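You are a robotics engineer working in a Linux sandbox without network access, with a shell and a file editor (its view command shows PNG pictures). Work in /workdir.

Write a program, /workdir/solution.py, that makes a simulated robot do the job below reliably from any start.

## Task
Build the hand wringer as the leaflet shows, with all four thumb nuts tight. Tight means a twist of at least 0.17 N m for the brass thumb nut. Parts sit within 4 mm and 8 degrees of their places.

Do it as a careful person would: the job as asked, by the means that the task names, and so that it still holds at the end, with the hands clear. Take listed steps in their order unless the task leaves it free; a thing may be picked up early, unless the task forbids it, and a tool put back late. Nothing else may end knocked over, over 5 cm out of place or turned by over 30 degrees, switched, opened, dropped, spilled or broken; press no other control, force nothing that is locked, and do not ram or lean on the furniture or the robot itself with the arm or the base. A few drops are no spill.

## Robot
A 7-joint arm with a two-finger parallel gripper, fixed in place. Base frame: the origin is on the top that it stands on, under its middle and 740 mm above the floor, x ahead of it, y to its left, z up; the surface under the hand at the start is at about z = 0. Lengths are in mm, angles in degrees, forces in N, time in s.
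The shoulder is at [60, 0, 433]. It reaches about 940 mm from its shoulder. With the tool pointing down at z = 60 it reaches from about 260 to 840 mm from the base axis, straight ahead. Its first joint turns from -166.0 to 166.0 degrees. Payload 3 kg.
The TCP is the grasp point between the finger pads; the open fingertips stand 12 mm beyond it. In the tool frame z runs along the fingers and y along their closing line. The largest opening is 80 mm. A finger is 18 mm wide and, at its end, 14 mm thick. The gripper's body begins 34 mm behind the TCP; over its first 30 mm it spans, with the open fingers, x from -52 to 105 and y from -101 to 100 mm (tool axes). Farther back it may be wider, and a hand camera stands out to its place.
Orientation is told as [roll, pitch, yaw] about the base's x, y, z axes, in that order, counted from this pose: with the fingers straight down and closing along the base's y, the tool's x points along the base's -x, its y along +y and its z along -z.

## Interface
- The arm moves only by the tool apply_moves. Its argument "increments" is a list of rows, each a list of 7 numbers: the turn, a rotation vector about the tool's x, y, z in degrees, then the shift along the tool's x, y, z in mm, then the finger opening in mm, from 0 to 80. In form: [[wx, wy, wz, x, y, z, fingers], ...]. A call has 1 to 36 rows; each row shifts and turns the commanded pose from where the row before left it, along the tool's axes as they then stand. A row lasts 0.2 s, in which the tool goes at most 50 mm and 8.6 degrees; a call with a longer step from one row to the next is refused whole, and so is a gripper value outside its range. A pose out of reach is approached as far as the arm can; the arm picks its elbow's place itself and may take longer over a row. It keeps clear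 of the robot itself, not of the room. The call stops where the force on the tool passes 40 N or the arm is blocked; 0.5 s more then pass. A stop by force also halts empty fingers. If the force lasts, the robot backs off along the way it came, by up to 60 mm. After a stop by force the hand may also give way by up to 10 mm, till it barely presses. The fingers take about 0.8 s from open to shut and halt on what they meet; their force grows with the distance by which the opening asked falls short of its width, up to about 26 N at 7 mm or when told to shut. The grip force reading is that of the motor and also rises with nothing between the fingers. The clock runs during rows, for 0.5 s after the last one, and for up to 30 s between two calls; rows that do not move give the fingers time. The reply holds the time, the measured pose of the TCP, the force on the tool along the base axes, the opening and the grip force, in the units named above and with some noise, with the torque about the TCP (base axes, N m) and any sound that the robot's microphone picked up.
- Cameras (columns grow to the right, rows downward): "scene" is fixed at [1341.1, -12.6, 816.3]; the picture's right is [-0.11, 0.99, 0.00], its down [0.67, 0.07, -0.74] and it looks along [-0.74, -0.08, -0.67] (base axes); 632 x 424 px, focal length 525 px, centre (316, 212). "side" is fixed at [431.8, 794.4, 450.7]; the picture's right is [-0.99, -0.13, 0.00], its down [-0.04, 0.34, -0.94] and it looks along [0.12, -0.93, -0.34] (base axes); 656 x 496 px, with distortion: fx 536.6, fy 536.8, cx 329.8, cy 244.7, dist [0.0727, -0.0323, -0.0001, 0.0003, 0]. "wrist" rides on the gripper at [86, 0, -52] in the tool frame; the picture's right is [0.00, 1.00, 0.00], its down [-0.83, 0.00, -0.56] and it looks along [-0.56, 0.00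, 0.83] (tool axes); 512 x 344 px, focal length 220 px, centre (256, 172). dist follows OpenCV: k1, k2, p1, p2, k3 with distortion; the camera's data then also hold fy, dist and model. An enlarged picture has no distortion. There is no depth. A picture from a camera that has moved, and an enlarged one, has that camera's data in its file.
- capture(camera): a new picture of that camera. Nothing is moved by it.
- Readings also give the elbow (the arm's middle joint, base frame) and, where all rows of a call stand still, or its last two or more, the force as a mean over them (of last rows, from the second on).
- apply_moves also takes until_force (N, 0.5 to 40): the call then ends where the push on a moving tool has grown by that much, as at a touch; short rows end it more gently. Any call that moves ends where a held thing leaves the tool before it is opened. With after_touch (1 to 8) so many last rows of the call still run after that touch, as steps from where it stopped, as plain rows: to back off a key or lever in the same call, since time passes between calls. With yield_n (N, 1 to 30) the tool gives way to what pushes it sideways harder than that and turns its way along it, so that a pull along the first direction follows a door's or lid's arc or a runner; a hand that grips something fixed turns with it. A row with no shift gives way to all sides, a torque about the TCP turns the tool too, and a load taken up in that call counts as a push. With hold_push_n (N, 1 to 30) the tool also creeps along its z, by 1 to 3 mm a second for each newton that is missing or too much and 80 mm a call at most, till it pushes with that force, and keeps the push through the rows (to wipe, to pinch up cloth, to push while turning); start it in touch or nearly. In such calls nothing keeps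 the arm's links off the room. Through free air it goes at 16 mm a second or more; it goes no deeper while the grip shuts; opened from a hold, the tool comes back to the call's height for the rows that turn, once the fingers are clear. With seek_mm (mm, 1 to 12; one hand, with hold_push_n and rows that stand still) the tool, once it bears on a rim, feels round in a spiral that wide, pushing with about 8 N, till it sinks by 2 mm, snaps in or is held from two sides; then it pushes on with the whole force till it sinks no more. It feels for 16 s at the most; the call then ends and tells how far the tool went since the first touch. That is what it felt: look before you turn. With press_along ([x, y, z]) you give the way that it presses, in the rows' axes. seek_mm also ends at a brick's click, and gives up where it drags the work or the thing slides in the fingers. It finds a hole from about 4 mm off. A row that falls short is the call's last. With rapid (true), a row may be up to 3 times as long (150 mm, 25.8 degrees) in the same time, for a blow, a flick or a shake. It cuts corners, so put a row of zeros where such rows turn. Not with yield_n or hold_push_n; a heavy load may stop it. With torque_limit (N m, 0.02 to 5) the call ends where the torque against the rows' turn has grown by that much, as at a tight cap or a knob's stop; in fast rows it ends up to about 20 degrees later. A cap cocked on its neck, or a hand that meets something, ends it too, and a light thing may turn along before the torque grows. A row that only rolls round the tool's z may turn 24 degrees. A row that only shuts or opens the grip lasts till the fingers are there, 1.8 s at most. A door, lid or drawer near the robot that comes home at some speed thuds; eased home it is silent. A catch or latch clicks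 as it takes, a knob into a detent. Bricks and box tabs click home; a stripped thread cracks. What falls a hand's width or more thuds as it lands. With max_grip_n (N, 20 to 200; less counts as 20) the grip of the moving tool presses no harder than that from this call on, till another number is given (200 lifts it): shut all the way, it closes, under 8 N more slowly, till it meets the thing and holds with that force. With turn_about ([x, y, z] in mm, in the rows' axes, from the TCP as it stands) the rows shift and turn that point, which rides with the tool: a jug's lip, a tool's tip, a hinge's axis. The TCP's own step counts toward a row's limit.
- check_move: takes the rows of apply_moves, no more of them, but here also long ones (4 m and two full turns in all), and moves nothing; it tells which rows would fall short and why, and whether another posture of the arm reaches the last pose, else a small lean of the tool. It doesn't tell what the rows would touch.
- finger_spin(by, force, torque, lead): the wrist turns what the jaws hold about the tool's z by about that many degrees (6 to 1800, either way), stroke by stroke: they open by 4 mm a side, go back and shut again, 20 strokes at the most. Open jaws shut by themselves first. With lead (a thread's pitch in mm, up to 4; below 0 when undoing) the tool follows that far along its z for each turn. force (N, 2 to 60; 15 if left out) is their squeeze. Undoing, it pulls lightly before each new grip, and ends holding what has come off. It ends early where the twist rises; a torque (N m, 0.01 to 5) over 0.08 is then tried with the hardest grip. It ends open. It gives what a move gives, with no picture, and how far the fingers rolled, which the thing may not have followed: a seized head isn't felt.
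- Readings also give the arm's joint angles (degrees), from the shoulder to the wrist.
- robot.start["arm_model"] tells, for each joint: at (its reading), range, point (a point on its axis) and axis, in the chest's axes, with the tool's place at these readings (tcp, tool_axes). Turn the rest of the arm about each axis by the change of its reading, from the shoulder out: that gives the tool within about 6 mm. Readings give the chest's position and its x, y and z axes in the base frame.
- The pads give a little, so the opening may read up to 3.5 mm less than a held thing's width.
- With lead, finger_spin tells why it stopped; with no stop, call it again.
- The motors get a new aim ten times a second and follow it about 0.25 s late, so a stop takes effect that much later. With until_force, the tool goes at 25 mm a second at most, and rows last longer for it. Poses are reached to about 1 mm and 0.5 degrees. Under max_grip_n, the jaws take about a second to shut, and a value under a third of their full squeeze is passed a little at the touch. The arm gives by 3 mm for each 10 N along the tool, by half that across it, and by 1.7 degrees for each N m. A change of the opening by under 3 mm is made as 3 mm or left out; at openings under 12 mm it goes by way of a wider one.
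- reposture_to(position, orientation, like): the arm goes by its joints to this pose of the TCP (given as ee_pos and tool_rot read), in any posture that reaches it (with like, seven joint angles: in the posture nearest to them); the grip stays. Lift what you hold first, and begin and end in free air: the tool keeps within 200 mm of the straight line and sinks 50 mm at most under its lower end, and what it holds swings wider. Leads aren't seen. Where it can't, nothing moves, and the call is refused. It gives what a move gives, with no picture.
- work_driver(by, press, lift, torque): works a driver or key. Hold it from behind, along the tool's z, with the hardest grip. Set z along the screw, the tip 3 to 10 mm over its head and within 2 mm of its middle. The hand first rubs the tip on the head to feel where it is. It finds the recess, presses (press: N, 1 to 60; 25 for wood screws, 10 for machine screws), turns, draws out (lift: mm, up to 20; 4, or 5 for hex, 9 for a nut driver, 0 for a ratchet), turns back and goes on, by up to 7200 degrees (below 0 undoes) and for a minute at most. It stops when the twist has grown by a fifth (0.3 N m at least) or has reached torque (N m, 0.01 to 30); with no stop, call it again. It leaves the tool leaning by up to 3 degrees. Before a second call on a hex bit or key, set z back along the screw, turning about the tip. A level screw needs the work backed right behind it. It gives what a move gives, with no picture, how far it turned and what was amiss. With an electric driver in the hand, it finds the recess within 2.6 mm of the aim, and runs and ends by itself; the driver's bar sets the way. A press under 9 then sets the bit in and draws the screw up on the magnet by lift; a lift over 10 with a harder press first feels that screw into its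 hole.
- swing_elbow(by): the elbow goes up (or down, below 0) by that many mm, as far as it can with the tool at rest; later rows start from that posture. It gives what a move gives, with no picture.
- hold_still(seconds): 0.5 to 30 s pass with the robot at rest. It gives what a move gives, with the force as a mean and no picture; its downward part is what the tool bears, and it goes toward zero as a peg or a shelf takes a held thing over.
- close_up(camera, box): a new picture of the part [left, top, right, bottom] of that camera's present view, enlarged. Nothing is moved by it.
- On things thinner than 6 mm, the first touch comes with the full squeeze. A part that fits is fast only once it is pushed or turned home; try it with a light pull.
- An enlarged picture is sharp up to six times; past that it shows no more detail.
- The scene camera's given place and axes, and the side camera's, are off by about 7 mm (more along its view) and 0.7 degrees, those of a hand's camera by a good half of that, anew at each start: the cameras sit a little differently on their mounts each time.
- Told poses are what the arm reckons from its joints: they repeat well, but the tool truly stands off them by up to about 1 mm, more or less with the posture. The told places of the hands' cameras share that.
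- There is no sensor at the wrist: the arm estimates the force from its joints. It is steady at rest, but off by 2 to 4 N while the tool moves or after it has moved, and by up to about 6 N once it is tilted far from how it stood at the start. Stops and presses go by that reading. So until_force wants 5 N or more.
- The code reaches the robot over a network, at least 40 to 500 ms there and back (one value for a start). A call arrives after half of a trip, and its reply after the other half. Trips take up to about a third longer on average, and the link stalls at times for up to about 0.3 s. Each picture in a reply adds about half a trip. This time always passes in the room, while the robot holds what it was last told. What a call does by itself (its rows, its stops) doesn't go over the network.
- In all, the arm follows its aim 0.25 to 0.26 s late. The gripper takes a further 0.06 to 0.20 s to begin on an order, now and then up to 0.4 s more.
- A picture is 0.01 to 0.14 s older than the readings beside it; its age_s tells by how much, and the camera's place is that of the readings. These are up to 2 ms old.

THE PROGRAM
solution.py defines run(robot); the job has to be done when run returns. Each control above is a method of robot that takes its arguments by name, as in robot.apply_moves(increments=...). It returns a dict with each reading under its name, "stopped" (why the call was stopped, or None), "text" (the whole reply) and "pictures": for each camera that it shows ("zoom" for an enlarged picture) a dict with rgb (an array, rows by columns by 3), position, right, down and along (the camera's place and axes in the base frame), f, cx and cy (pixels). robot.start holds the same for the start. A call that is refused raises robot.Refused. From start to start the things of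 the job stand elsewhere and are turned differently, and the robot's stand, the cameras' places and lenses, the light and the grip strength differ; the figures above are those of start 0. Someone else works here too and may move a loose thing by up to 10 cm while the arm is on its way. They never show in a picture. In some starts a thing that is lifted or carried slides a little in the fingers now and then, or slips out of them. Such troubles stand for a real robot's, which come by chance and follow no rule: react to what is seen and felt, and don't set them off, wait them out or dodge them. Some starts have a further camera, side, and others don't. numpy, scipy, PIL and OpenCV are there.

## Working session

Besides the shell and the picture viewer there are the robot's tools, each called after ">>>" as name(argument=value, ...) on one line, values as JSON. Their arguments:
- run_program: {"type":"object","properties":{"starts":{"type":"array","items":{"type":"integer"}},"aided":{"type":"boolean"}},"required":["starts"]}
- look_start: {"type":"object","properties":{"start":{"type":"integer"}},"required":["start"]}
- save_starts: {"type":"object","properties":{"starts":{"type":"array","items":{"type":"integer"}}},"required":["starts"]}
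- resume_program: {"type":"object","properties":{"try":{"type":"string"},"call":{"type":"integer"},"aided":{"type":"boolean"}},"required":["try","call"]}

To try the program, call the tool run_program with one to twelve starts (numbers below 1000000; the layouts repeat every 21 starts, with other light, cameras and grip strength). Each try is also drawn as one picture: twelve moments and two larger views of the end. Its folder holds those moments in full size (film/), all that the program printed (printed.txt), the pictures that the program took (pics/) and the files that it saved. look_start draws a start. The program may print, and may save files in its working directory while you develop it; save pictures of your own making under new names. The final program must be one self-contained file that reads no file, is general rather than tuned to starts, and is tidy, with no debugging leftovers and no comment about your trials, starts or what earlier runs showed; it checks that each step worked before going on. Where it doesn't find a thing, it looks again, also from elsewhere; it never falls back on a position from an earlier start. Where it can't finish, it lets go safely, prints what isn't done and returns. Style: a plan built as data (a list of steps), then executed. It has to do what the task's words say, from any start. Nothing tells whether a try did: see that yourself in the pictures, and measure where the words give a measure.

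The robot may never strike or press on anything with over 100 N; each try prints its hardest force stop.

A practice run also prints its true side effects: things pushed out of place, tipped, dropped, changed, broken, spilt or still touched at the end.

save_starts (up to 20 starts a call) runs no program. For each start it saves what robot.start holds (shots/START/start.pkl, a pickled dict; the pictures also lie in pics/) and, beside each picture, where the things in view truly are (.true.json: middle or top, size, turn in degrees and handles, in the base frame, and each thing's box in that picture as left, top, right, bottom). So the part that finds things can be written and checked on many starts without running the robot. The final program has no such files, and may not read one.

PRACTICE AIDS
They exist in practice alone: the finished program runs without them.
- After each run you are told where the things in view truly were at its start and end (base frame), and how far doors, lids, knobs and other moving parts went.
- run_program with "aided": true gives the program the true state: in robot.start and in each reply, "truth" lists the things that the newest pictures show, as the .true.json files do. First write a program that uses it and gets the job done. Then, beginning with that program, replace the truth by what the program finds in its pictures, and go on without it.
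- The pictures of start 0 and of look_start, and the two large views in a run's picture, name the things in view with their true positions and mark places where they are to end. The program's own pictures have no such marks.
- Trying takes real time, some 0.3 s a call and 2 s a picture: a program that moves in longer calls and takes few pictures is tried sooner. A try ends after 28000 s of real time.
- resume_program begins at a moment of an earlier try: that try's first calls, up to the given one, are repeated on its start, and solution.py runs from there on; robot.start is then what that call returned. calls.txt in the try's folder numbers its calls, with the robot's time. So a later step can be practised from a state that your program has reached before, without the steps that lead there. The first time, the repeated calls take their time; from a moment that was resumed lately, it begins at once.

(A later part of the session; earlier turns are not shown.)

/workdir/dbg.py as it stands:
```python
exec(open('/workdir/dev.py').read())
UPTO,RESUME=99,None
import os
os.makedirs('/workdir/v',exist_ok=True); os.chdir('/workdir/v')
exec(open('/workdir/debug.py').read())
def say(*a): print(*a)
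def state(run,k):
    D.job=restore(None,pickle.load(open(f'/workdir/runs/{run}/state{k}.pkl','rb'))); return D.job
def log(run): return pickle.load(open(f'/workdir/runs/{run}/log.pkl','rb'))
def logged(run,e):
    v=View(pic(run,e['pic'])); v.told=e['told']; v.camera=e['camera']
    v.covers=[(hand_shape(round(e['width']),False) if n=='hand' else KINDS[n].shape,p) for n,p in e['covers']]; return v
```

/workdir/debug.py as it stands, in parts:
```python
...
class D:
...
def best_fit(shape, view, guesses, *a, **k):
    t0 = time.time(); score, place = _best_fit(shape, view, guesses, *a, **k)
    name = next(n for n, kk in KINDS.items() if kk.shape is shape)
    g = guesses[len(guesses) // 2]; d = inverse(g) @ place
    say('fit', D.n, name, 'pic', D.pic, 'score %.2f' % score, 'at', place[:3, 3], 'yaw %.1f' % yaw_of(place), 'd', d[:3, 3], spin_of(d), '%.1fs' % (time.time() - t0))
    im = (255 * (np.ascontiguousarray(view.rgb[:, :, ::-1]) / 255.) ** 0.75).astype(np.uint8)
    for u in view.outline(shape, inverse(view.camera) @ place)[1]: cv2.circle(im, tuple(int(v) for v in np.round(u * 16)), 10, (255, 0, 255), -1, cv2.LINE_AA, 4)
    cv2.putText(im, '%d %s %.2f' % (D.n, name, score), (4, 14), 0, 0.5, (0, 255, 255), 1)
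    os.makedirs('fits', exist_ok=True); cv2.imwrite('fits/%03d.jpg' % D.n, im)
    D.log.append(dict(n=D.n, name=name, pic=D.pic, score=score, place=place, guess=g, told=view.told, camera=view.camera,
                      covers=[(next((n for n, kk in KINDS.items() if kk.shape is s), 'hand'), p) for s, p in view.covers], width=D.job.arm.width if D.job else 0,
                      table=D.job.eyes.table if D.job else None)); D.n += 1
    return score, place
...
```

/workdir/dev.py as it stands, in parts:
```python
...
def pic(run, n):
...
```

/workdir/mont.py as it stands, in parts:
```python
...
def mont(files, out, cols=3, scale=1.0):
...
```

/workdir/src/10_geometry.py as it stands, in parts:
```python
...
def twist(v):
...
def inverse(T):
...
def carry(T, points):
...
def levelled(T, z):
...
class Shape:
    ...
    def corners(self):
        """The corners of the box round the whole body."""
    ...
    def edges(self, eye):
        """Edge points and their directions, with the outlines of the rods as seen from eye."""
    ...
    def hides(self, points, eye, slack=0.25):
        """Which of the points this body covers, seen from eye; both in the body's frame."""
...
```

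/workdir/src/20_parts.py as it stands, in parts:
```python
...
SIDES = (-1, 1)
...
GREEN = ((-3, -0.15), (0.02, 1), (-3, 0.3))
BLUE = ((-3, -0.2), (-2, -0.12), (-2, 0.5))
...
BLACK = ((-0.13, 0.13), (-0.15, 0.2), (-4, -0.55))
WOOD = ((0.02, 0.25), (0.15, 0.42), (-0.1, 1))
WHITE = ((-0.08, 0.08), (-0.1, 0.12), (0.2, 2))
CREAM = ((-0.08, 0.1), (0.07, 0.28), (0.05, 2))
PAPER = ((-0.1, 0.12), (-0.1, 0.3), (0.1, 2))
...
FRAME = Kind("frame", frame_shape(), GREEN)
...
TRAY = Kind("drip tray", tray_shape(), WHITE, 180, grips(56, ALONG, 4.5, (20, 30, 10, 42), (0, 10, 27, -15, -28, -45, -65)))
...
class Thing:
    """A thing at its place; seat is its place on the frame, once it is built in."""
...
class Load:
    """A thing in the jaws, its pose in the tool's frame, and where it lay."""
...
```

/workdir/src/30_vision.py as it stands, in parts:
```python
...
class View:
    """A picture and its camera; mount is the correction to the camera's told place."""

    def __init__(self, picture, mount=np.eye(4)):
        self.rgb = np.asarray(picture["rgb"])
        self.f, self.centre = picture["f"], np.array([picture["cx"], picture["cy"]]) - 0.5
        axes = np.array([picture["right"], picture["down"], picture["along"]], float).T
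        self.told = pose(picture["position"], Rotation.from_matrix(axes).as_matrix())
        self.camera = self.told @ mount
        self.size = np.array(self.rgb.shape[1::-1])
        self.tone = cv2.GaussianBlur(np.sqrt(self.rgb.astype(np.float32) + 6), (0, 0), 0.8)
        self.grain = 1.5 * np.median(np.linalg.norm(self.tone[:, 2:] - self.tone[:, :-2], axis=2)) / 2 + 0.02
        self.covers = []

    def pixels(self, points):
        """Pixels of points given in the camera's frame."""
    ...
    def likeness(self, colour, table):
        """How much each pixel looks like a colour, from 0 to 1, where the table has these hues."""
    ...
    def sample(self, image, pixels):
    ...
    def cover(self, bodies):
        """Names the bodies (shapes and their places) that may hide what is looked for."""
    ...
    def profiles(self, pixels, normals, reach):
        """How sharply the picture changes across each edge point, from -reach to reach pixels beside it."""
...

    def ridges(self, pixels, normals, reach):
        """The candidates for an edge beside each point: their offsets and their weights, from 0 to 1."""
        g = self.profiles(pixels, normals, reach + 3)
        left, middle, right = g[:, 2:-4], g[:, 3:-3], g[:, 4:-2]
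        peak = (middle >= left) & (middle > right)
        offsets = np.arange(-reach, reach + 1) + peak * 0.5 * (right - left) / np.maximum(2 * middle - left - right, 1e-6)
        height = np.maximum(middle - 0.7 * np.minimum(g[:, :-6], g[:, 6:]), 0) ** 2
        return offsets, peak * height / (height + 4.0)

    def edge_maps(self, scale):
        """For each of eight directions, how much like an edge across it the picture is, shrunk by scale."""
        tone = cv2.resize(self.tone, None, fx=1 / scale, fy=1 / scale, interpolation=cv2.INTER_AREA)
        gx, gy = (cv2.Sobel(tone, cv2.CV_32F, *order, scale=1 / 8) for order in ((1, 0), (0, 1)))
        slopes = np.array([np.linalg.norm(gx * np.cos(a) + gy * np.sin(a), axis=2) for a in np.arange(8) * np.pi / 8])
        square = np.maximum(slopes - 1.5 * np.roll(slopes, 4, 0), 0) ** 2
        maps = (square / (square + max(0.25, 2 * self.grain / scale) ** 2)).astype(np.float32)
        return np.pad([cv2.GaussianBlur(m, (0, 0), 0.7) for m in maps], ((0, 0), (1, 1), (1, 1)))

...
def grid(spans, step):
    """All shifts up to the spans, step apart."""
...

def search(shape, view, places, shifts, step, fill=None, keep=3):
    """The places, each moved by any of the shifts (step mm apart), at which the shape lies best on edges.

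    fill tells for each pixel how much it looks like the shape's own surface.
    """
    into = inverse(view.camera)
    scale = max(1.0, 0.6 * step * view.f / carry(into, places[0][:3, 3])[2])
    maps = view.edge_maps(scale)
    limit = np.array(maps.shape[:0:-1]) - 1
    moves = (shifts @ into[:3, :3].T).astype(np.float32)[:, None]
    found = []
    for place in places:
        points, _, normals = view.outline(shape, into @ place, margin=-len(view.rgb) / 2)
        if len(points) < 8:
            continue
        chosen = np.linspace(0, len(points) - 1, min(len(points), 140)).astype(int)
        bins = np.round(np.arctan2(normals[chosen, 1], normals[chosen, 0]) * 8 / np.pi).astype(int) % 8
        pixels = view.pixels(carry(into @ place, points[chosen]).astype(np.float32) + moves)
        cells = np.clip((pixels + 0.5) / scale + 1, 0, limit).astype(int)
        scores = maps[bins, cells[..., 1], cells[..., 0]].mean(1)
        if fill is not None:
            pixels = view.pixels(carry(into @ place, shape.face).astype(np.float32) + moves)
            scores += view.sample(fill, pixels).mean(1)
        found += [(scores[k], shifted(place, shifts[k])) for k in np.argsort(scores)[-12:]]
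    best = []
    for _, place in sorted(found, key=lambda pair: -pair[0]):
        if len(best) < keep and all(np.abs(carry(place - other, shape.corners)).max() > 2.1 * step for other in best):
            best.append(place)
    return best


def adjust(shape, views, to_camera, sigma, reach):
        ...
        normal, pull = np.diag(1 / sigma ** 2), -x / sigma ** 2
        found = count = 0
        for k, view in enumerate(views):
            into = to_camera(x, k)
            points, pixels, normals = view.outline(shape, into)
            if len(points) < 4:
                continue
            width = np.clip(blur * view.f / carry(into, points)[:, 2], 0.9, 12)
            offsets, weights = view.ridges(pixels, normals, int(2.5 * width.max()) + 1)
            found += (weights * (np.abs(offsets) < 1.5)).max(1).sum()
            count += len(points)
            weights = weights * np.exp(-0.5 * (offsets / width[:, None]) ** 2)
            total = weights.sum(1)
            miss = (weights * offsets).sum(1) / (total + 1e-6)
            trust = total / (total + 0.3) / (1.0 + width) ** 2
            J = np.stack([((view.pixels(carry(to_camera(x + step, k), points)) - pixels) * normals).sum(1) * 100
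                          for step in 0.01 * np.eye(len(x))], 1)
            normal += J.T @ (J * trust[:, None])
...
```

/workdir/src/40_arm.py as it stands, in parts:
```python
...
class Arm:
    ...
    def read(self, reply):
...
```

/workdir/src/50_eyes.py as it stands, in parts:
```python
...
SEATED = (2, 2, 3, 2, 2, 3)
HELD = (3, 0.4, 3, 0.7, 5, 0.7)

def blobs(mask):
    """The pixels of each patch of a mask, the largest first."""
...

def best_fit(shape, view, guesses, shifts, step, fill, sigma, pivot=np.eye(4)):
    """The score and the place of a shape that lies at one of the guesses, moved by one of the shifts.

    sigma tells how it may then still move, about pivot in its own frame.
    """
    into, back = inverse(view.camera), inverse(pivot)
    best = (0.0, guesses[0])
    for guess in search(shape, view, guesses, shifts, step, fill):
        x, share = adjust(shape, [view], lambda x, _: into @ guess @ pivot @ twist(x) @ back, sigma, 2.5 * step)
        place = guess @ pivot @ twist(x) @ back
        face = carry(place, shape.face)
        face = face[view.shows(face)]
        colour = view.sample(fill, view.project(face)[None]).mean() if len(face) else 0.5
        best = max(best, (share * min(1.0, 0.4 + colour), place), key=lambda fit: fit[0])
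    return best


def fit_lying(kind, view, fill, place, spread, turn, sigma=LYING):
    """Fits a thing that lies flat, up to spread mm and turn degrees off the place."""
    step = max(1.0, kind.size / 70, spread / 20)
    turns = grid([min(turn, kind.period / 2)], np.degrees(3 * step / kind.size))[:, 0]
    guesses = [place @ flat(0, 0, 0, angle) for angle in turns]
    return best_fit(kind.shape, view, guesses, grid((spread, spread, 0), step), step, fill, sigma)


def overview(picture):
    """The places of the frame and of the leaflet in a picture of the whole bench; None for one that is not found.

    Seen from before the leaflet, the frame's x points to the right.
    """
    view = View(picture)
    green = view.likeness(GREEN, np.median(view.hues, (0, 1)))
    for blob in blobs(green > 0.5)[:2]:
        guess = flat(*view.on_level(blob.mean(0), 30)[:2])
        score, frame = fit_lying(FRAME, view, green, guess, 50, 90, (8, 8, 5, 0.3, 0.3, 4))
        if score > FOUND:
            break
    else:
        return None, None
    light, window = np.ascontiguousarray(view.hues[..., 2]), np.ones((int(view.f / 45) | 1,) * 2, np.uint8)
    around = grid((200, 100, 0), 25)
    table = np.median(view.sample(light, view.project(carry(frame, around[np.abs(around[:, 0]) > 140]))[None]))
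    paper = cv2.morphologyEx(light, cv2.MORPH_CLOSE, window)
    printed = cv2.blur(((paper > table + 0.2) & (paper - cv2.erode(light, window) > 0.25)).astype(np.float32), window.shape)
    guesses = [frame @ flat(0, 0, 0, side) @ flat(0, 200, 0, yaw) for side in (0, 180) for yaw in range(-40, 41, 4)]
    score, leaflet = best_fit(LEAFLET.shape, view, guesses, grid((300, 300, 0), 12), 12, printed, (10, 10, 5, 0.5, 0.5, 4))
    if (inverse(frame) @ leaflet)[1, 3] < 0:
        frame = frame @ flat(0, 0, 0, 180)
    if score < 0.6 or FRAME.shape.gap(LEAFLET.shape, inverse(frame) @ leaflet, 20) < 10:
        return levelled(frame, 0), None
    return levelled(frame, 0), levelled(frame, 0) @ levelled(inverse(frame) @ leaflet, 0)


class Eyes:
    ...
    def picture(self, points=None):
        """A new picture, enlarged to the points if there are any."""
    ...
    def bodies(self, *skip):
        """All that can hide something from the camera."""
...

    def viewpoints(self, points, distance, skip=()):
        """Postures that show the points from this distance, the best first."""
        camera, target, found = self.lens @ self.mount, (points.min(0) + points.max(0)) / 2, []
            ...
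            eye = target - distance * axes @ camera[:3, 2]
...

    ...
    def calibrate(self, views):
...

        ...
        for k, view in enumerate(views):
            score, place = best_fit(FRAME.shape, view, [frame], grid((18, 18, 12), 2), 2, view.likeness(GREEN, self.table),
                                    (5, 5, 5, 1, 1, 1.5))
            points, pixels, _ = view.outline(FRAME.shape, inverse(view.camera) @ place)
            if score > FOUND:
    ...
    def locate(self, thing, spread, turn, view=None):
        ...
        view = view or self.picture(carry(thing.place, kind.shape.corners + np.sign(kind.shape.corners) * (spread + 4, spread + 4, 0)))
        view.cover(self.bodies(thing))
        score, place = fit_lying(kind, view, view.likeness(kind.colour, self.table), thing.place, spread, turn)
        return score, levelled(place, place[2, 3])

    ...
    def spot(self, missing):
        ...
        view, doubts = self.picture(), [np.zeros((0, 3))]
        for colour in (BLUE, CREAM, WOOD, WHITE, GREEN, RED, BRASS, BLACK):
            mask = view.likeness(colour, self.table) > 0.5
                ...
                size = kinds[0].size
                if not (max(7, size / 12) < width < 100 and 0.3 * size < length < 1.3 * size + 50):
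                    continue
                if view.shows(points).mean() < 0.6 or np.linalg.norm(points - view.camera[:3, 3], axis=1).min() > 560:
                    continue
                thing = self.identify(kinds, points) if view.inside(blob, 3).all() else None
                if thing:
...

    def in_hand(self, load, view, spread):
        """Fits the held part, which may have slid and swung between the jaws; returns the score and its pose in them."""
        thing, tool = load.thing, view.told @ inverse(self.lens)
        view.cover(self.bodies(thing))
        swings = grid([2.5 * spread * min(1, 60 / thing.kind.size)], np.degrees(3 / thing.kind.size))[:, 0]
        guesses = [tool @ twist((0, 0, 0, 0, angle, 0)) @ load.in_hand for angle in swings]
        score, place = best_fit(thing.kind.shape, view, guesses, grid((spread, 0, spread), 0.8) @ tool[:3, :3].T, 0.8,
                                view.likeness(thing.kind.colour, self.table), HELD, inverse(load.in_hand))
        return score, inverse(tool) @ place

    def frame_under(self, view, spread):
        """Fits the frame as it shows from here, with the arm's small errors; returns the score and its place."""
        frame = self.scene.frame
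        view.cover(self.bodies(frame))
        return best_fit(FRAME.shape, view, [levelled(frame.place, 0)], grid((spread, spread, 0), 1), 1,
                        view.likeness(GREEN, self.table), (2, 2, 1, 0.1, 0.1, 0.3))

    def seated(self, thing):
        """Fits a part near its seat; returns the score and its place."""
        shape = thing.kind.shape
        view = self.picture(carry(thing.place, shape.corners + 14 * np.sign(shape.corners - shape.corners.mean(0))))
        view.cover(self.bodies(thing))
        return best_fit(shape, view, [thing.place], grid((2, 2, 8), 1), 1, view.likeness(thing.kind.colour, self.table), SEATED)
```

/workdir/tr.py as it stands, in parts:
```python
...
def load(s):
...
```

```bash
cd /workdir/runs/011_start0; grep -v reposture trace.txt | cut -c1-170 | tail -n +10
```

```text
[21] fit 9 frame pic 6 score 0.77 at [ 528.92 -201.39    7.13] yaw 135.8 d [-2.35 -2.29  7.13] [-0.47 -0.28  0.22] 0.3s
[21] calibrate 7 share 0.75 mount [-3.27 -0.56  6.86] [ 0.1  -0.42  0.02] frame [ 529.6  -206.68    0.  ] 135.6956112372207
[24] fit 10 leaflet pic 7 score 0.81 at [ 354.87 -253.61    0.15] yaw 146.9 d [-10.44  -1.02   0.15] [0.02 0.02 0.76] 0.1s
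[24] STEP 0 drip tray at (0, 0)
[29] fit 11 crank roller pic 9 score 0.24 at [ 653.42 -128.17   40.05] yaw -41.0 d [-36.06  29.91   0.05] [  0.01   0.02 -41.02] 1.7s
[31] fit 12 crank roller pic 10 score 0.24 at [ 699.59 -102.76   40.13] yaw -34.0 d [-43.16  30.3    0.13] [ -0.01  -0.05 -33.96] 1.6s
[33] fit 13 feed board pic 11 score 0.94 at [ 704.29 -165.27   -0.16] yaw -43.0 d [ 0.9  -0.47 -0.16] [  0.02  -0.   -42.99] 0.6s
[35] fit 14 feed board pic 12 score 0.74 at [ 766.73 -136.2     0.19] yaw -45.9 d [ 5.84 -0.54  0.19] [  0.    -0.02 -45.95] 0.5s
[37] fit 15 drip tray pic 13 score 0.13 at [535.79 101.23   0.16] yaw -45.1 d [  5.9  -29.16   0.16] [  0.02   0.01 -45.08] 0.5s
[39] fit 16 rubber buffer pic 14 score 0.86 at [458.17 137.78  -0.19] yaw 0.0 d [ 0.61 -0.59 -0.19] [0.06 0.08 0.  ] 0.0s
[41] fit 17 rubber buffer pic 15 score 0.83 at [461.19   1.82  -0.18] yaw 0.0 d [ 0.37 -0.48 -0.18] [0.05 0.06 0.  ] 0.0s
[43] fit 18 lower block pic 16 score 0.76 at [544.94  64.79   0.12] yaw -55.7 d [-1.34  0.51  0.12] [  0.06   0.05 -55.71] 0.2s
[43] fit 19 thumb nut pic 16 score 0.31 at [540.51  60.05   0.02] yaw -0.0 d [-5.78 -4.24  0.02] [-0.01  0.02 -0.  ] 0.0s
[45] fit 20 lower block pic 17 score 0.82 at [499.35  98.92   0.06] yaw -19.4 d [-1.11  1.11  0.06] [  0.05   0.11 -19.44] 0.2s
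[45] fit 21 thumb nut pic 17 score 0.30 at [498.63  92.81  -0.08] yaw 0.0 d [-1.83 -5.01 -0.08] [-0.01  0.    0.  ] 0.1s
[47] fit 22 thumb nut pic 18 score 0.69 at [510.31 -25.73   0.4 ] yaw -0.0 d [ 0.45 -0.19  0.4 ] [ 0.01  0.03 -0.01] 0.0s
[49] fit 23 thumb nut pic 19 score 0.81 at [617.29 -34.29   0.49] yaw -0.0 d [ 0.9  -0.08  0.49] [ 0.03 -0.02 -0.01] 0.0s
[51] fit 24 thumb nut pic 20 score 0.18 at [ 749.8  -315.7    -0.08] yaw 0.0 d [ 1.1   2.53 -0.08] [-0.01 -0.02  0.  ] 0.1s
[53] fit 25 thumb nut pic 21 score 0.22 at [ 820.91 -354.84    0.  ] yaw 0.0 d [-3.84  0.42  0.  ] [-0.    0.01  0.  ] 0.1s
[55] fit 26 upper block pic 22 score 0.85 at [424.17  22.29   0.11] yaw -44.1 d [0.42 1.18 0.11] [ -0.01   0.1  -44.05] 0.3s
[57] fit 27 upper block pic 23 score 0.89 at [552.65 -74.43   0.23] yaw -39.1 d [1.68 0.52 0.23] [  0.04   0.01 -39.05] 0.2s
[62] fit 28 drip tray pic 25 score 0.12 at [ 579.94 -379.59    0.04] yaw 48.6 d [-31.09   9.92   0.04] [-0.01 -0.01 48.58] 0.8s
[64] fit 29 drip tray pic 26 score 0.21 at [484.57 -31.84   0.03] yaw 43.8 d [29.97 17.61  0.03] [ 0.01 -0.03 43.82] 0.8s
[66] fit 30 yoke pic 27 score 0.82 at [364.05 -57.31  -0.03] yaw 51.1 d [ 0.11 -0.11 -0.03] [ 0.    0.02 51.07] 0.8s
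[68] fit 31 yoke pic 28 score 0.81 at [406.01 -38.68  -0.08] yaw 40.4 d [ 0.92  0.01 -0.08] [ 0.    0.01 40.35] 0.7s
[70] fit 32 thumb nut pic 29 score 0.73 at [284.94 -33.82   0.51] yaw -0.0 d [ 0.33 -0.99  0.51] [ 0.05  0.01 -0.01] 0.0s
[72] fit 33 thumb nut pic 30 score 0.83 at [ 346.56 -116.61    0.34] yaw -0.0 d [ 0.23 -1.27  0.34] [ 0.06 -0.01 -0.01] 0.0s
[77] fit 34 top roller pic 32 score 0.75 at [ 736.99 -385.8    40.1 ] yaw 66.5 d [ 3.66 -1.11  0.1 ] [ 0.01 -0.02 66.5 ] 0.7s
[79] fit 35 drip tray pic 33 score 0.28 at [ 638.42 -321.46   -0.  ] yaw 45.8 d [ 1.87 36.35 -0.  ] [-0.   -0.01 45.78] 0.7s
[84] fit 36 drip tray pic 35 score 0.75 at [248.16  61.04   0.16] yaw 63.6 d [-1.86  0.54  0.16] [-0.01 -0.02 63.63] 0.7s
[107] fit 37 crank roller pic 43 score 0.20 at [267.54 290.61  40.64] yaw 43.9 d [39.13 24.46  0.64] [-0.02  0.05 43.9 ] 1.9s
[123]    apply_moves 1  t164 [ 362.4 -314.1  256. ] [ 0.  20.1 15.7] F [ 0.9 -0.6 -0.4] w 68.0   
[126] fit 38 drip tray pic 49 score 0.67 at [247.32  62.13   0.14] yaw 65.0 d [0.61 1.23 0.14] [-0.    0.01  1.41] 0.1s
[127]    apply_moves 5  t169 [257.5  84.   87. ] [-0.2 20.1 65. ] F [ 1.1 -0.2  0.9] w 68.0   
[128]    apply_moves 15 10.0 t173 [246.2  61.2  19.5] [-0.1 20.1 65.1] F [-0.6  0.7  1.1] w 68.0   
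[129]    apply_moves 1  t174 [246.9  61.6  19.4] [-0.2 20.1 65. ] F [0.4 0.5 2.9] w 55.3   
[130]    apply_moves 7 25 t176 [246.6  61.4  49.3] [-0.2 20.1 65. ] F [ 0.3 -0.5 -0.1] w 55.3   
[131]    apply_moves 13  t180 [323.3  86.6 215. ] [-0.1 20.1 64.9] F [-0.2 -1.1 -1.1] w 55.3   
[133]    apply_moves 3  t185 [ 529.8 -206.7  185. ] [  0.2  19.8 -44.5] F [ 0.6  0.3 -0.1] w 55.3   
[135] fit 39 drip tray pic 50 score 0.62 at [ 529.39 -205.8   159.39] yaw -44.8 d [-0.83 -0.46 -6.18] [-0.23  2.06 -0.19] 0.1s
[135] fit 40 frame pic 50 score 0.66 at [ 530.01 -206.72   -0.06] yaw 135.8 d [-0.33 -0.26 -0.06] [-0.01  0.    0.08] 0.1s
[136]    apply_moves 2  t188 [ 530.  -206.4  190.8] [  0.   18.3 -43.8] F [ 0.9 -0.6 -1.5] w 55.3   
[137]    apply_moves 30 10.0 t194 [ 530.4 -205.6   45.1] [  0.4  18.  -43.6] F [ 1.6 -1.1 -0.5] w 55.3   
[139] fit 41 drip tray pic 51 score 0.61 at [ 530.38 -205.62   23.04] yaw -44.0 d [ 0.07 -0.11  3.26] [-0.1  -3.04  0.02] 0.1s
[139] fit 42 frame pic 51 score 0.80 at [ 529.88 -206.66   -0.15] yaw 135.7 d [ 0.14  0.05 -0.15] [-0.04 -0.02 -0.11] 0.1s
[140]    apply_moves 5  t198 [ 530.3 -206.8   39.4] [  0.6  20.7 -44. ] F [ 1.2 -0.7 -1.1] w 55.3   
[141]    apply_moves 8 12 t200 [ 530.7 -207.    34.4] [  0.3  20.9 -44.2] F [ 0.3 -0.3  2. ] w 55.3   
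[142]    apply_moves 1 12 t200 [ 530.1 -207.2   31.3] [  0.4  21.2 -44. ] F [-0.8 -2.1  0.8] w 55.3   
[143]    apply_moves 1  t202 [ 529.9 -206.1   31.2] [  0.5  21.1 -44. ] F [ 1.6 -0.3  0.5] w 61.3   
[144]    apply_moves 5 15 t203 [ 530.3 -206.6   50.8] [  0.4  21.1 -44. ] F [ 0.2 -0.2 -0.4] w 61.3   
[145]    apply_moves 10  t206 [ 530.  -206.7  200.3] [  0.4  21.1 -44. ] F [ 1.2 -1.1 -1.1] w 61.3   
[148] fit 43 drip tray pic 52 score 0.61 at [ 528.33 -208.31   10.83] yaw -44.3 d [ 0.04 -2.25  0.98] [-0.28  0.52  0.03] 0.1s
```

```bash
cd /workdir/runs/011_start0; python3 ../../mont.py /workdir/v/a.png 2 1.6 fits/038.jpg fits/039.jpg fits/041.jpg fits/043.jpg
```

```text
(no output)
```

View /workdir/v/a.png

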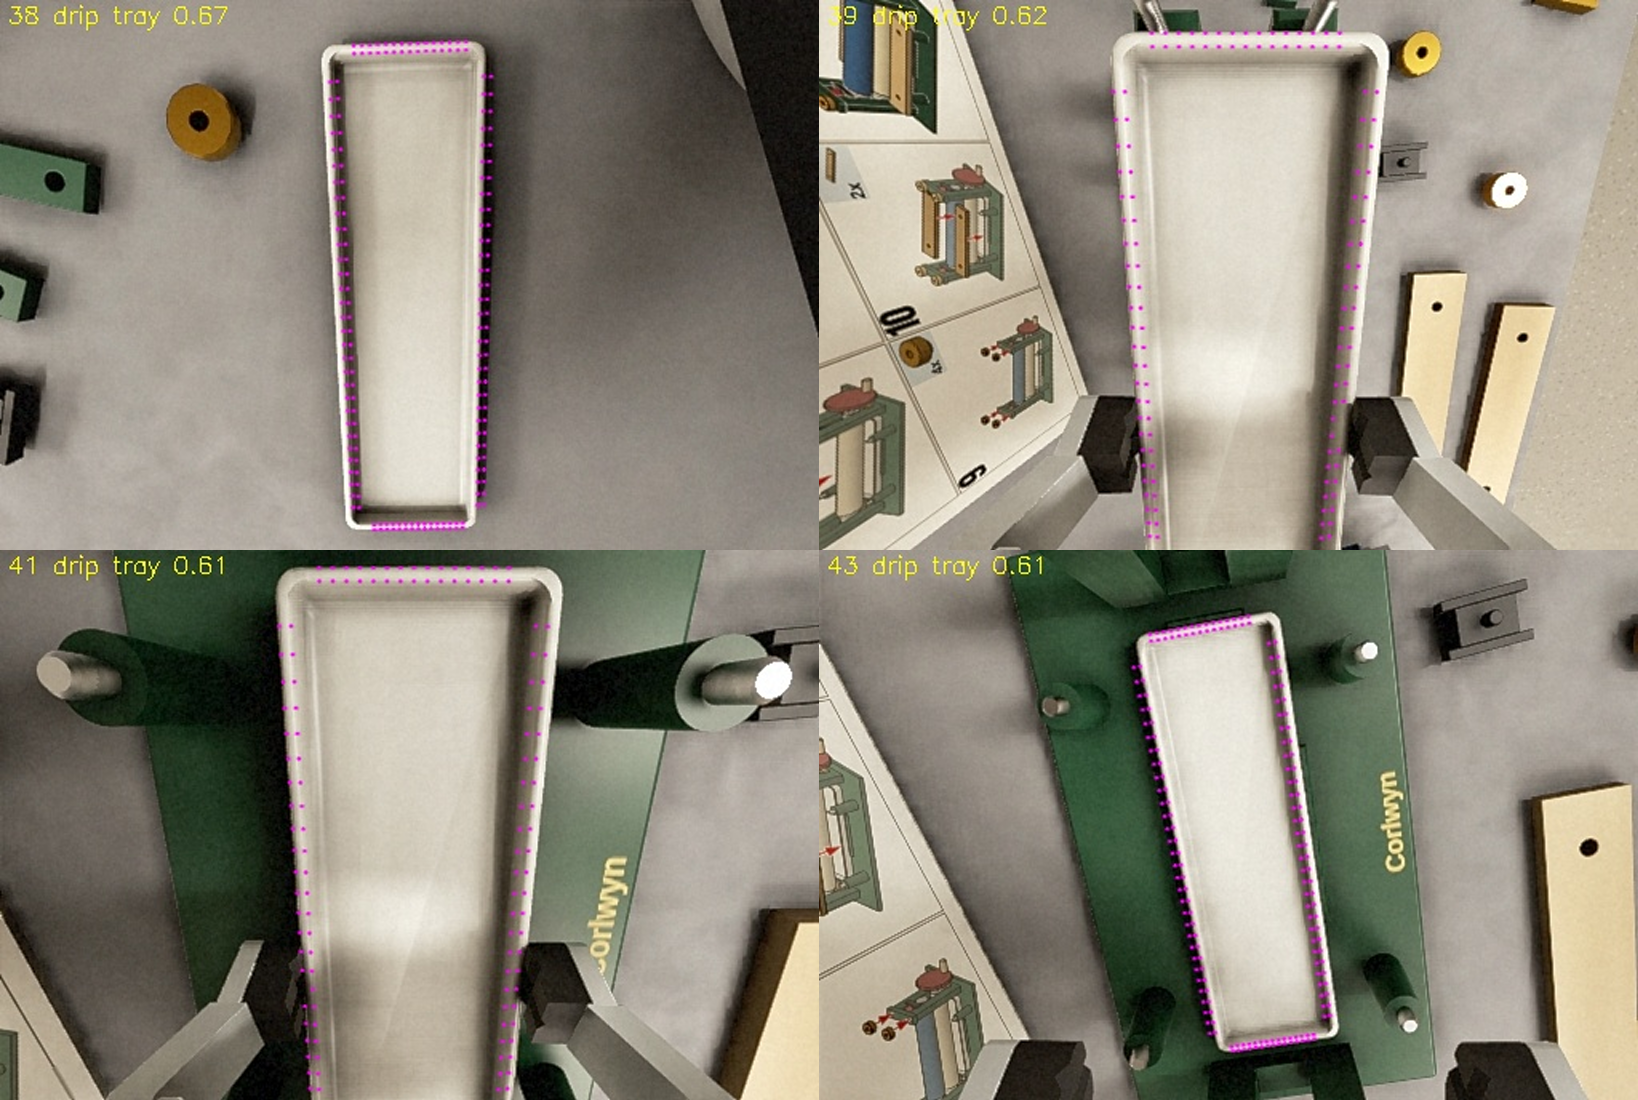

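```bash
cd /workdir; export OMP_NUM_THREADS=1 OPENBLAS_NUM_THREADS=1; cat > c2.py <<'E'
exec(open('/workdir/dbg.py').read())
R='011_start0'; job=state(R,0); ims=[]
print(job.eyes.table)
for n in (8,31,36,37,38,39):
    v=View(pic(R,n)); m=v.likeness(CREAM,job.eyes.table)>0.5; im=v.rgb[:,:,::-1].copy(); im[m]=im[m]*0.5+np.array([127,0,127]); ims.append(im)
mont(ims,'a.png',3)
E
python3 c2.py
```

```text
[0.06 0.08 4.85]
```

View /workdir/v/a.png

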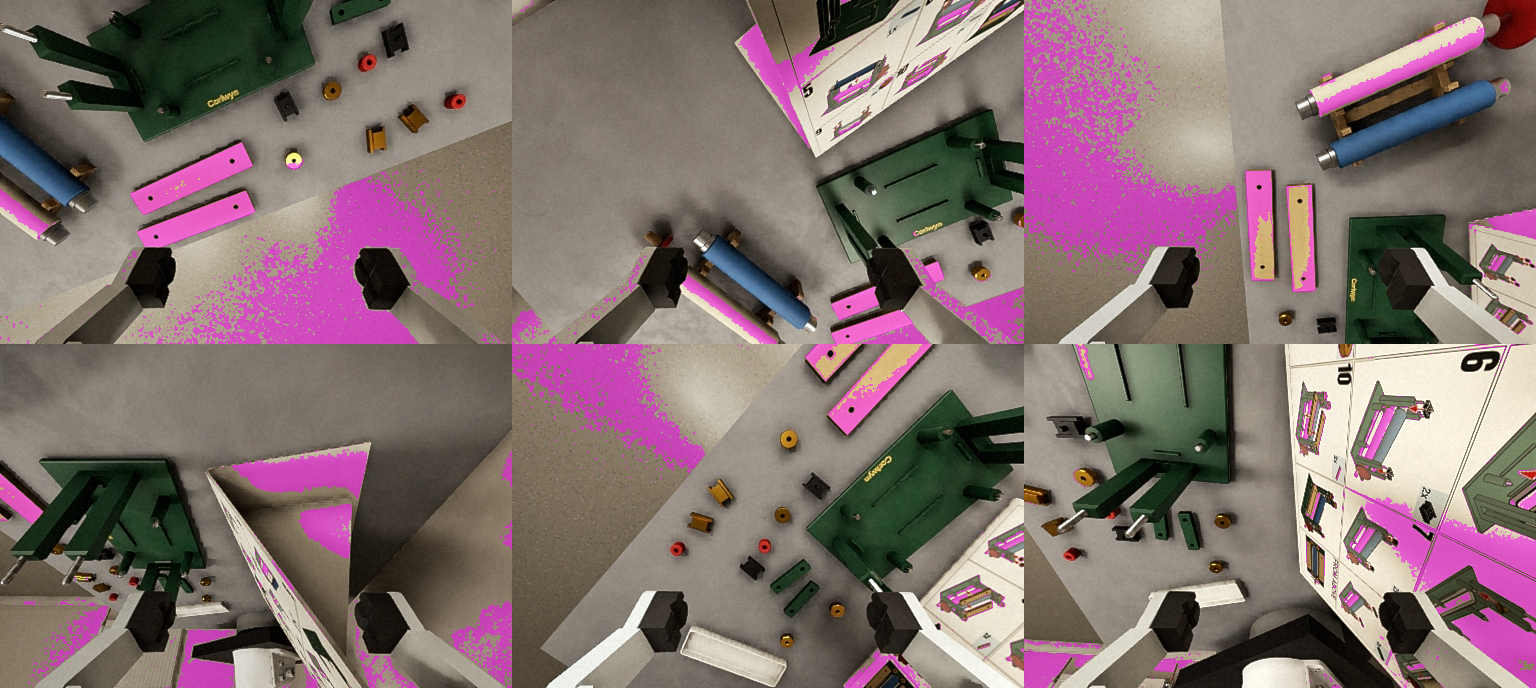

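```bash
cd /workdir; export OMP_NUM_THREADS=1 OPENBLAS_NUM_THREADS=1; cp -r src src_bak1; python3 - <<'E'
s=open('src/30_vision.py').read()
s=s.replace('''    """A picture and its camera; mount is the correction to the camera's told place."""
''','''    """A picture and its camera; mount is the correction to the camera's told place.

    fill tells for each pixel how much it looks like what is sought, and covers are the bodies that may hide that.
    """
''')
s=s.replace("        self.covers = []\n\n    def pixels","        self.fill, self.covers = None, []\n\n    def pixels")
a=s.index('    def ridges'); b=s.index('    def edge_maps')
s=s[:a]+'''    def outward(self, shape, to_camera, points, pixels, normals):
        """For the edge points on a shape's silhouette, which way of the normal leads off it (1 or -1); else 0."""
        back, aside = inverse(to_camera), 0.9 * normals / carry(to_camera, points)[:, 2:]
        rays = np.vstack([(pixels - self.centre) / self.f + side * aside for side in SIDES])
        hit = shape.hides(carry(back, 2000 * np.c_[rays, np.ones(len(rays))]), back[:3, 3], 0).reshape(2, -1)
        return hit[0].astype(int) - hit[1]

    def ridges(self, pixels, normals, outward, reach):
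        """The candidates for an edge beside each point: their offsets and their weights, from 0 to 1.

        A silhouette edge counts little where the sought colour lies outside it.
        """
        g = self.profiles(pixels, normals, reach + 3)
        left, middle, right = g[:, 2:-4], g[:, 3:-3], g[:, 4:-2]
        peak = (middle >= left) & (middle > right)
        offsets = np.arange(-reach, reach + 1) + peak * 0.5 * (right - left) / np.maximum(2 * middle - left - right, 1e-6)
        height = np.maximum(middle - 0.7 * np.minimum(g[:, :-6], g[:, 6:]), 0) ** 2
        fill = self.sample(self.fill, pixels[:, None] + np.arange(-reach - 3, reach + 4)[None, :, None] * normals[:, None])
        wrong = np.maximum(outward[:, None] * (fill[:, 6:] - fill[:, :-6]), 0)
        return offsets, peak * height / (height + 4.0) * (1 - 0.95 * wrong)

'''+s[b:]
s=s.replace('''def search(shape, view, places, shifts, step, fill=None, keep=3):
    """The places, each moved by any of the shifts (step mm apart), at which the shape lies best on edges.

    fill tells for each pixel how much it looks like the shape's own surface.
    """''','''def search(shape, view, places, shifts, step, keep=3):
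    """The places, each moved by any of the shifts (step mm apart), at which the shape lies best on edges."""''')
s=s.replace('''        if fill is not None:
            pixels = view.pixels(carry(into @ place, shape.face).astype(np.float32) + moves)
            scores += view.sample(fill, pixels).mean(1)
''','''        scores += view.sample(view.fill, view.pixels(carry(into @ place, shape.face).astype(np.float32) + moves)).mean(1)
''')
s=s.replace('''            offsets, weights = view.ridges(pixels, normals, int(2.5 * width.max()) + 1)
''','''            outward = view.outward(shape, into, points, pixels, normals)
            offsets, weights = view.ridges(pixels, normals, outward, int(2.5 * width.max()) + 1)
''')
open('src/30_vision.py','w').write(s)

s=open('src/50_eyes.py').read()
s=s.replace("def best_fit(shape, view, guesses, shifts, step, fill, sigma","def best_fit(shape, view, guesses, shifts, step, sigma")
s=s.replace("search(shape, view, guesses, shifts, step, fill)","search(shape, view, guesses, shifts, step)")
s=s.replace("colour = view.sample(fill,","colour = view.sample(view.fill,")
s=s.replace("def fit_lying(kind, view, fill, place","def fit_lying(kind, view, place").replace("step), step, fill, sigma)","step), step, sigma)")
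s=s.replace("    green = view.likeness(GREEN, np.median(view.hues, (0, 1)))\n    for blob in blobs(green > 0.5)[:2]:","    view.fill = view.likeness(GREEN, np.median(view.hues, (0, 1)))\n    for blob in blobs(view.fill > 0.5)[:2]:")
s=s.replace("fit_lying(FRAME, view, green, guess","fit_lying(FRAME, view, guess")
s=s.replace("    printed = cv2.blur(","    view.fill = cv2.blur(").replace("12, printed, (10","12, (10")
s=s.replace('''            score, place = best_fit(FRAME.shape, view, [frame], grid((18, 18, 12), 2), 2, view.likeness(GREEN, self.table),
                                    (5, 5, 5, 1, 1, 1.5))
''','''            view.fill = view.likeness(GREEN, self.table)
            score, place = best_fit(FRAME.shape, view, [frame], grid((18, 18, 12), 2), 2, (5, 5, 5, 1, 1, 1.5))
''')
s=s.replace('''    def viewpoints(''','''    def expect(self, thing, view):
        """Prepares a view for fitting the thing."""
        view.fill = view.likeness(thing.kind.colour, self.table)
        view.cover(self.bodies(thing))
        return view

    def viewpoints(''')
s=s.replace('''        view.cover(self.bodies(thing))
        score, place = fit_lying(kind, view, view.likeness(kind.colour, self.table), thing.place, spread, turn)
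''','''        score, place = fit_lying(kind, self.expect(thing, view), thing.place, spread, turn)
''')
a=s.index('    def in_hand')
s=s[:a]+'''    def in_hand(self, load, view, spread):
        """Fits the held part, which may have slid and swung between the jaws; returns the score and its pose in them."""
        shape, size, tool = load.thing.kind.shape, load.thing.kind.size, view.told @ inverse(self.lens)
        self.expect(load.thing, view)
        step, pivot = max(0.8, size / 160), inverse(load.in_hand)
        swings = grid([2.5 * spread * min(1, 60 / size)], np.degrees(3 * step / size))[:, 0]
        guesses = [tool @ twist((0, 0, 0, 0, angle, 0)) @ load.in_hand for angle in swings]
        stayed = best_fit(shape, view, [tool @ load.in_hand], np.zeros((1, 3)), step, HELD, pivot)
        slid = best_fit(shape, view, guesses, grid((spread, 0, spread), step) @ tool[:3, :3].T, step, SLID, pivot)
        score, place = slid if slid[0] > stayed[0] + 0.04 else stayed
        return score, inverse(tool) @ place

    def frame_under(self, view, spread):
        """Fits the frame as it shows from here, with the arm's small errors; returns the score and its place."""
        frame = self.scene.frame
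        return best_fit(FRAME.shape, self.expect(frame, view), [levelled(frame.place, 0)], grid((spread, spread, 0), 1), 1,
                        (2, 2, 1, 0.1, 0.1, 0.3))

    def seated(self, thing):
        """Fits a part near its seat; returns the score and its place."""
        shape = thing.kind.shape
        view = self.picture(carry(thing.place, shape.corners + 14 * np.sign(shape.corners - shape.corners.mean(0))))
        return best_fit(shape, self.expect(thing, view), [thing.place], grid((2, 2, 8), 1), 1, SEATED)
'''
s=s.replace("HELD = (3, 0.4, 3, 0.7, 5, 0.7)","HELD = (0.7, 0.4, 0.4, 0.5, 0.7, 0.7)\nSLID = (3, 0.4, 3, 0.7, 5, 0.7)")
s=s.replace("(BLUE, CREAM, WOOD, WHITE, GREEN","(BLUE, WOOD, WHITE, CREAM, GREEN")
s=s.replace('''                if not (max(7, size / 12) < width < 100 and 0.3 * size < length < 1.3 * size + 50):
                    continue
''','''                if not (max(7, size / 12) < width < 100 and 0.3 * size < length < 1.3 * size + 50):
                    continue
                if size > 100 and len(blob) < 0.45 * np.prod(cv2.minAreaRect(blob.astype(np.float32))[1]):
                    continue
''')
open('src/50_eyes.py','w').write(s)
s=open('src/20_parts.py').read()
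s=s.replace("CREAM = ((-0.08, 0.1), (0.07, 0.28), (0.05, 2))","CREAM = ((-0.08, 0.1), (-0.03, 0.28), (0.08, 2))").replace("WOOD = ((0.02, 0.25), (0.15, 0.42)","WOOD = ((0.01, 0.25), (0.13, 0.42)")
open('src/20_parts.py','w').write(s)
s=open('debug.py').read()
s=s.replace("    D.log.append(dict(n=D.n,","    D.log.append(dict(args=(guesses, a, k), n=D.n,")
open('debug.py','w').write(s)
E
cat > c1.py <<'E'
exec(open('/workdir/dbg.py').read())
R='011_start0'; job=state(R,0); L=log(R); ey=job.eyes
for n in (38,39,41,43):
    e=L[n]; v=logged(R,e); v.fill=v.likeness(WHITE,e['table']); T=e['guess']
    if n==38: fit_lying(TRAY,v,T,8,12)
    elif n==43: best_fit(TRAY.shape,v,[T],grid((2,2,8),1),1,SEATED)
    else:
        tool=v.told@inverse(ey.lens)
        if n==39: ih=inverse(tool)@T
        ey.expect=lambda t,v:v
        ey.in_hand(Load(Thing(TRAY,T),ih),v,6)
mont([f'fits/00{k}.jpg' for k in (0,1,3,5)],'a.png',2,1.6)
E
rm -rf v/fits; python3 c1.py
```

```text
fit 0 drip tray pic None score 0.56 at [248.64  61.49   0.13] yaw 63.0 d [ 0.62 -0.23  0.13] [ 0.   -0.   -0.66] 0.1s
fit 1 drip tray pic None score 0.71 at [ 531.07 -206.    165.25] yaw -44.8 d [ 0.53  0.61 -0.33] [ 0.12 -0.38 -0.16] 0.1s
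fit 2 drip tray pic None score 0.59 at [ 528.86 -205.6   158.96] yaw -44.5 d [-1.34 -0.69 -6.61] [-0.47  0.71  0.12] 0.1s
fit 3 drip tray pic None score 0.72 at [ 531.81 -205.77   26.01] yaw -44.1 d [0.6  0.35 0.  ] [ 0.03 -0.43 -0.27] 0.0s
fit 4 drip tray pic None score 0.53 at [ 529.88 -205.36   22.35] yaw -43.7 d [-1.2  -0.71 -3.59] [-0.58 -1.86  0.11] 0.1s
fit 5 drip tray pic None score 0.50 at [ 528.09 -206.62    0.58] yaw -44.3 d [-1.31 -1.22 -9.27] [-0.09  0.19  0.05] 0.2s
```

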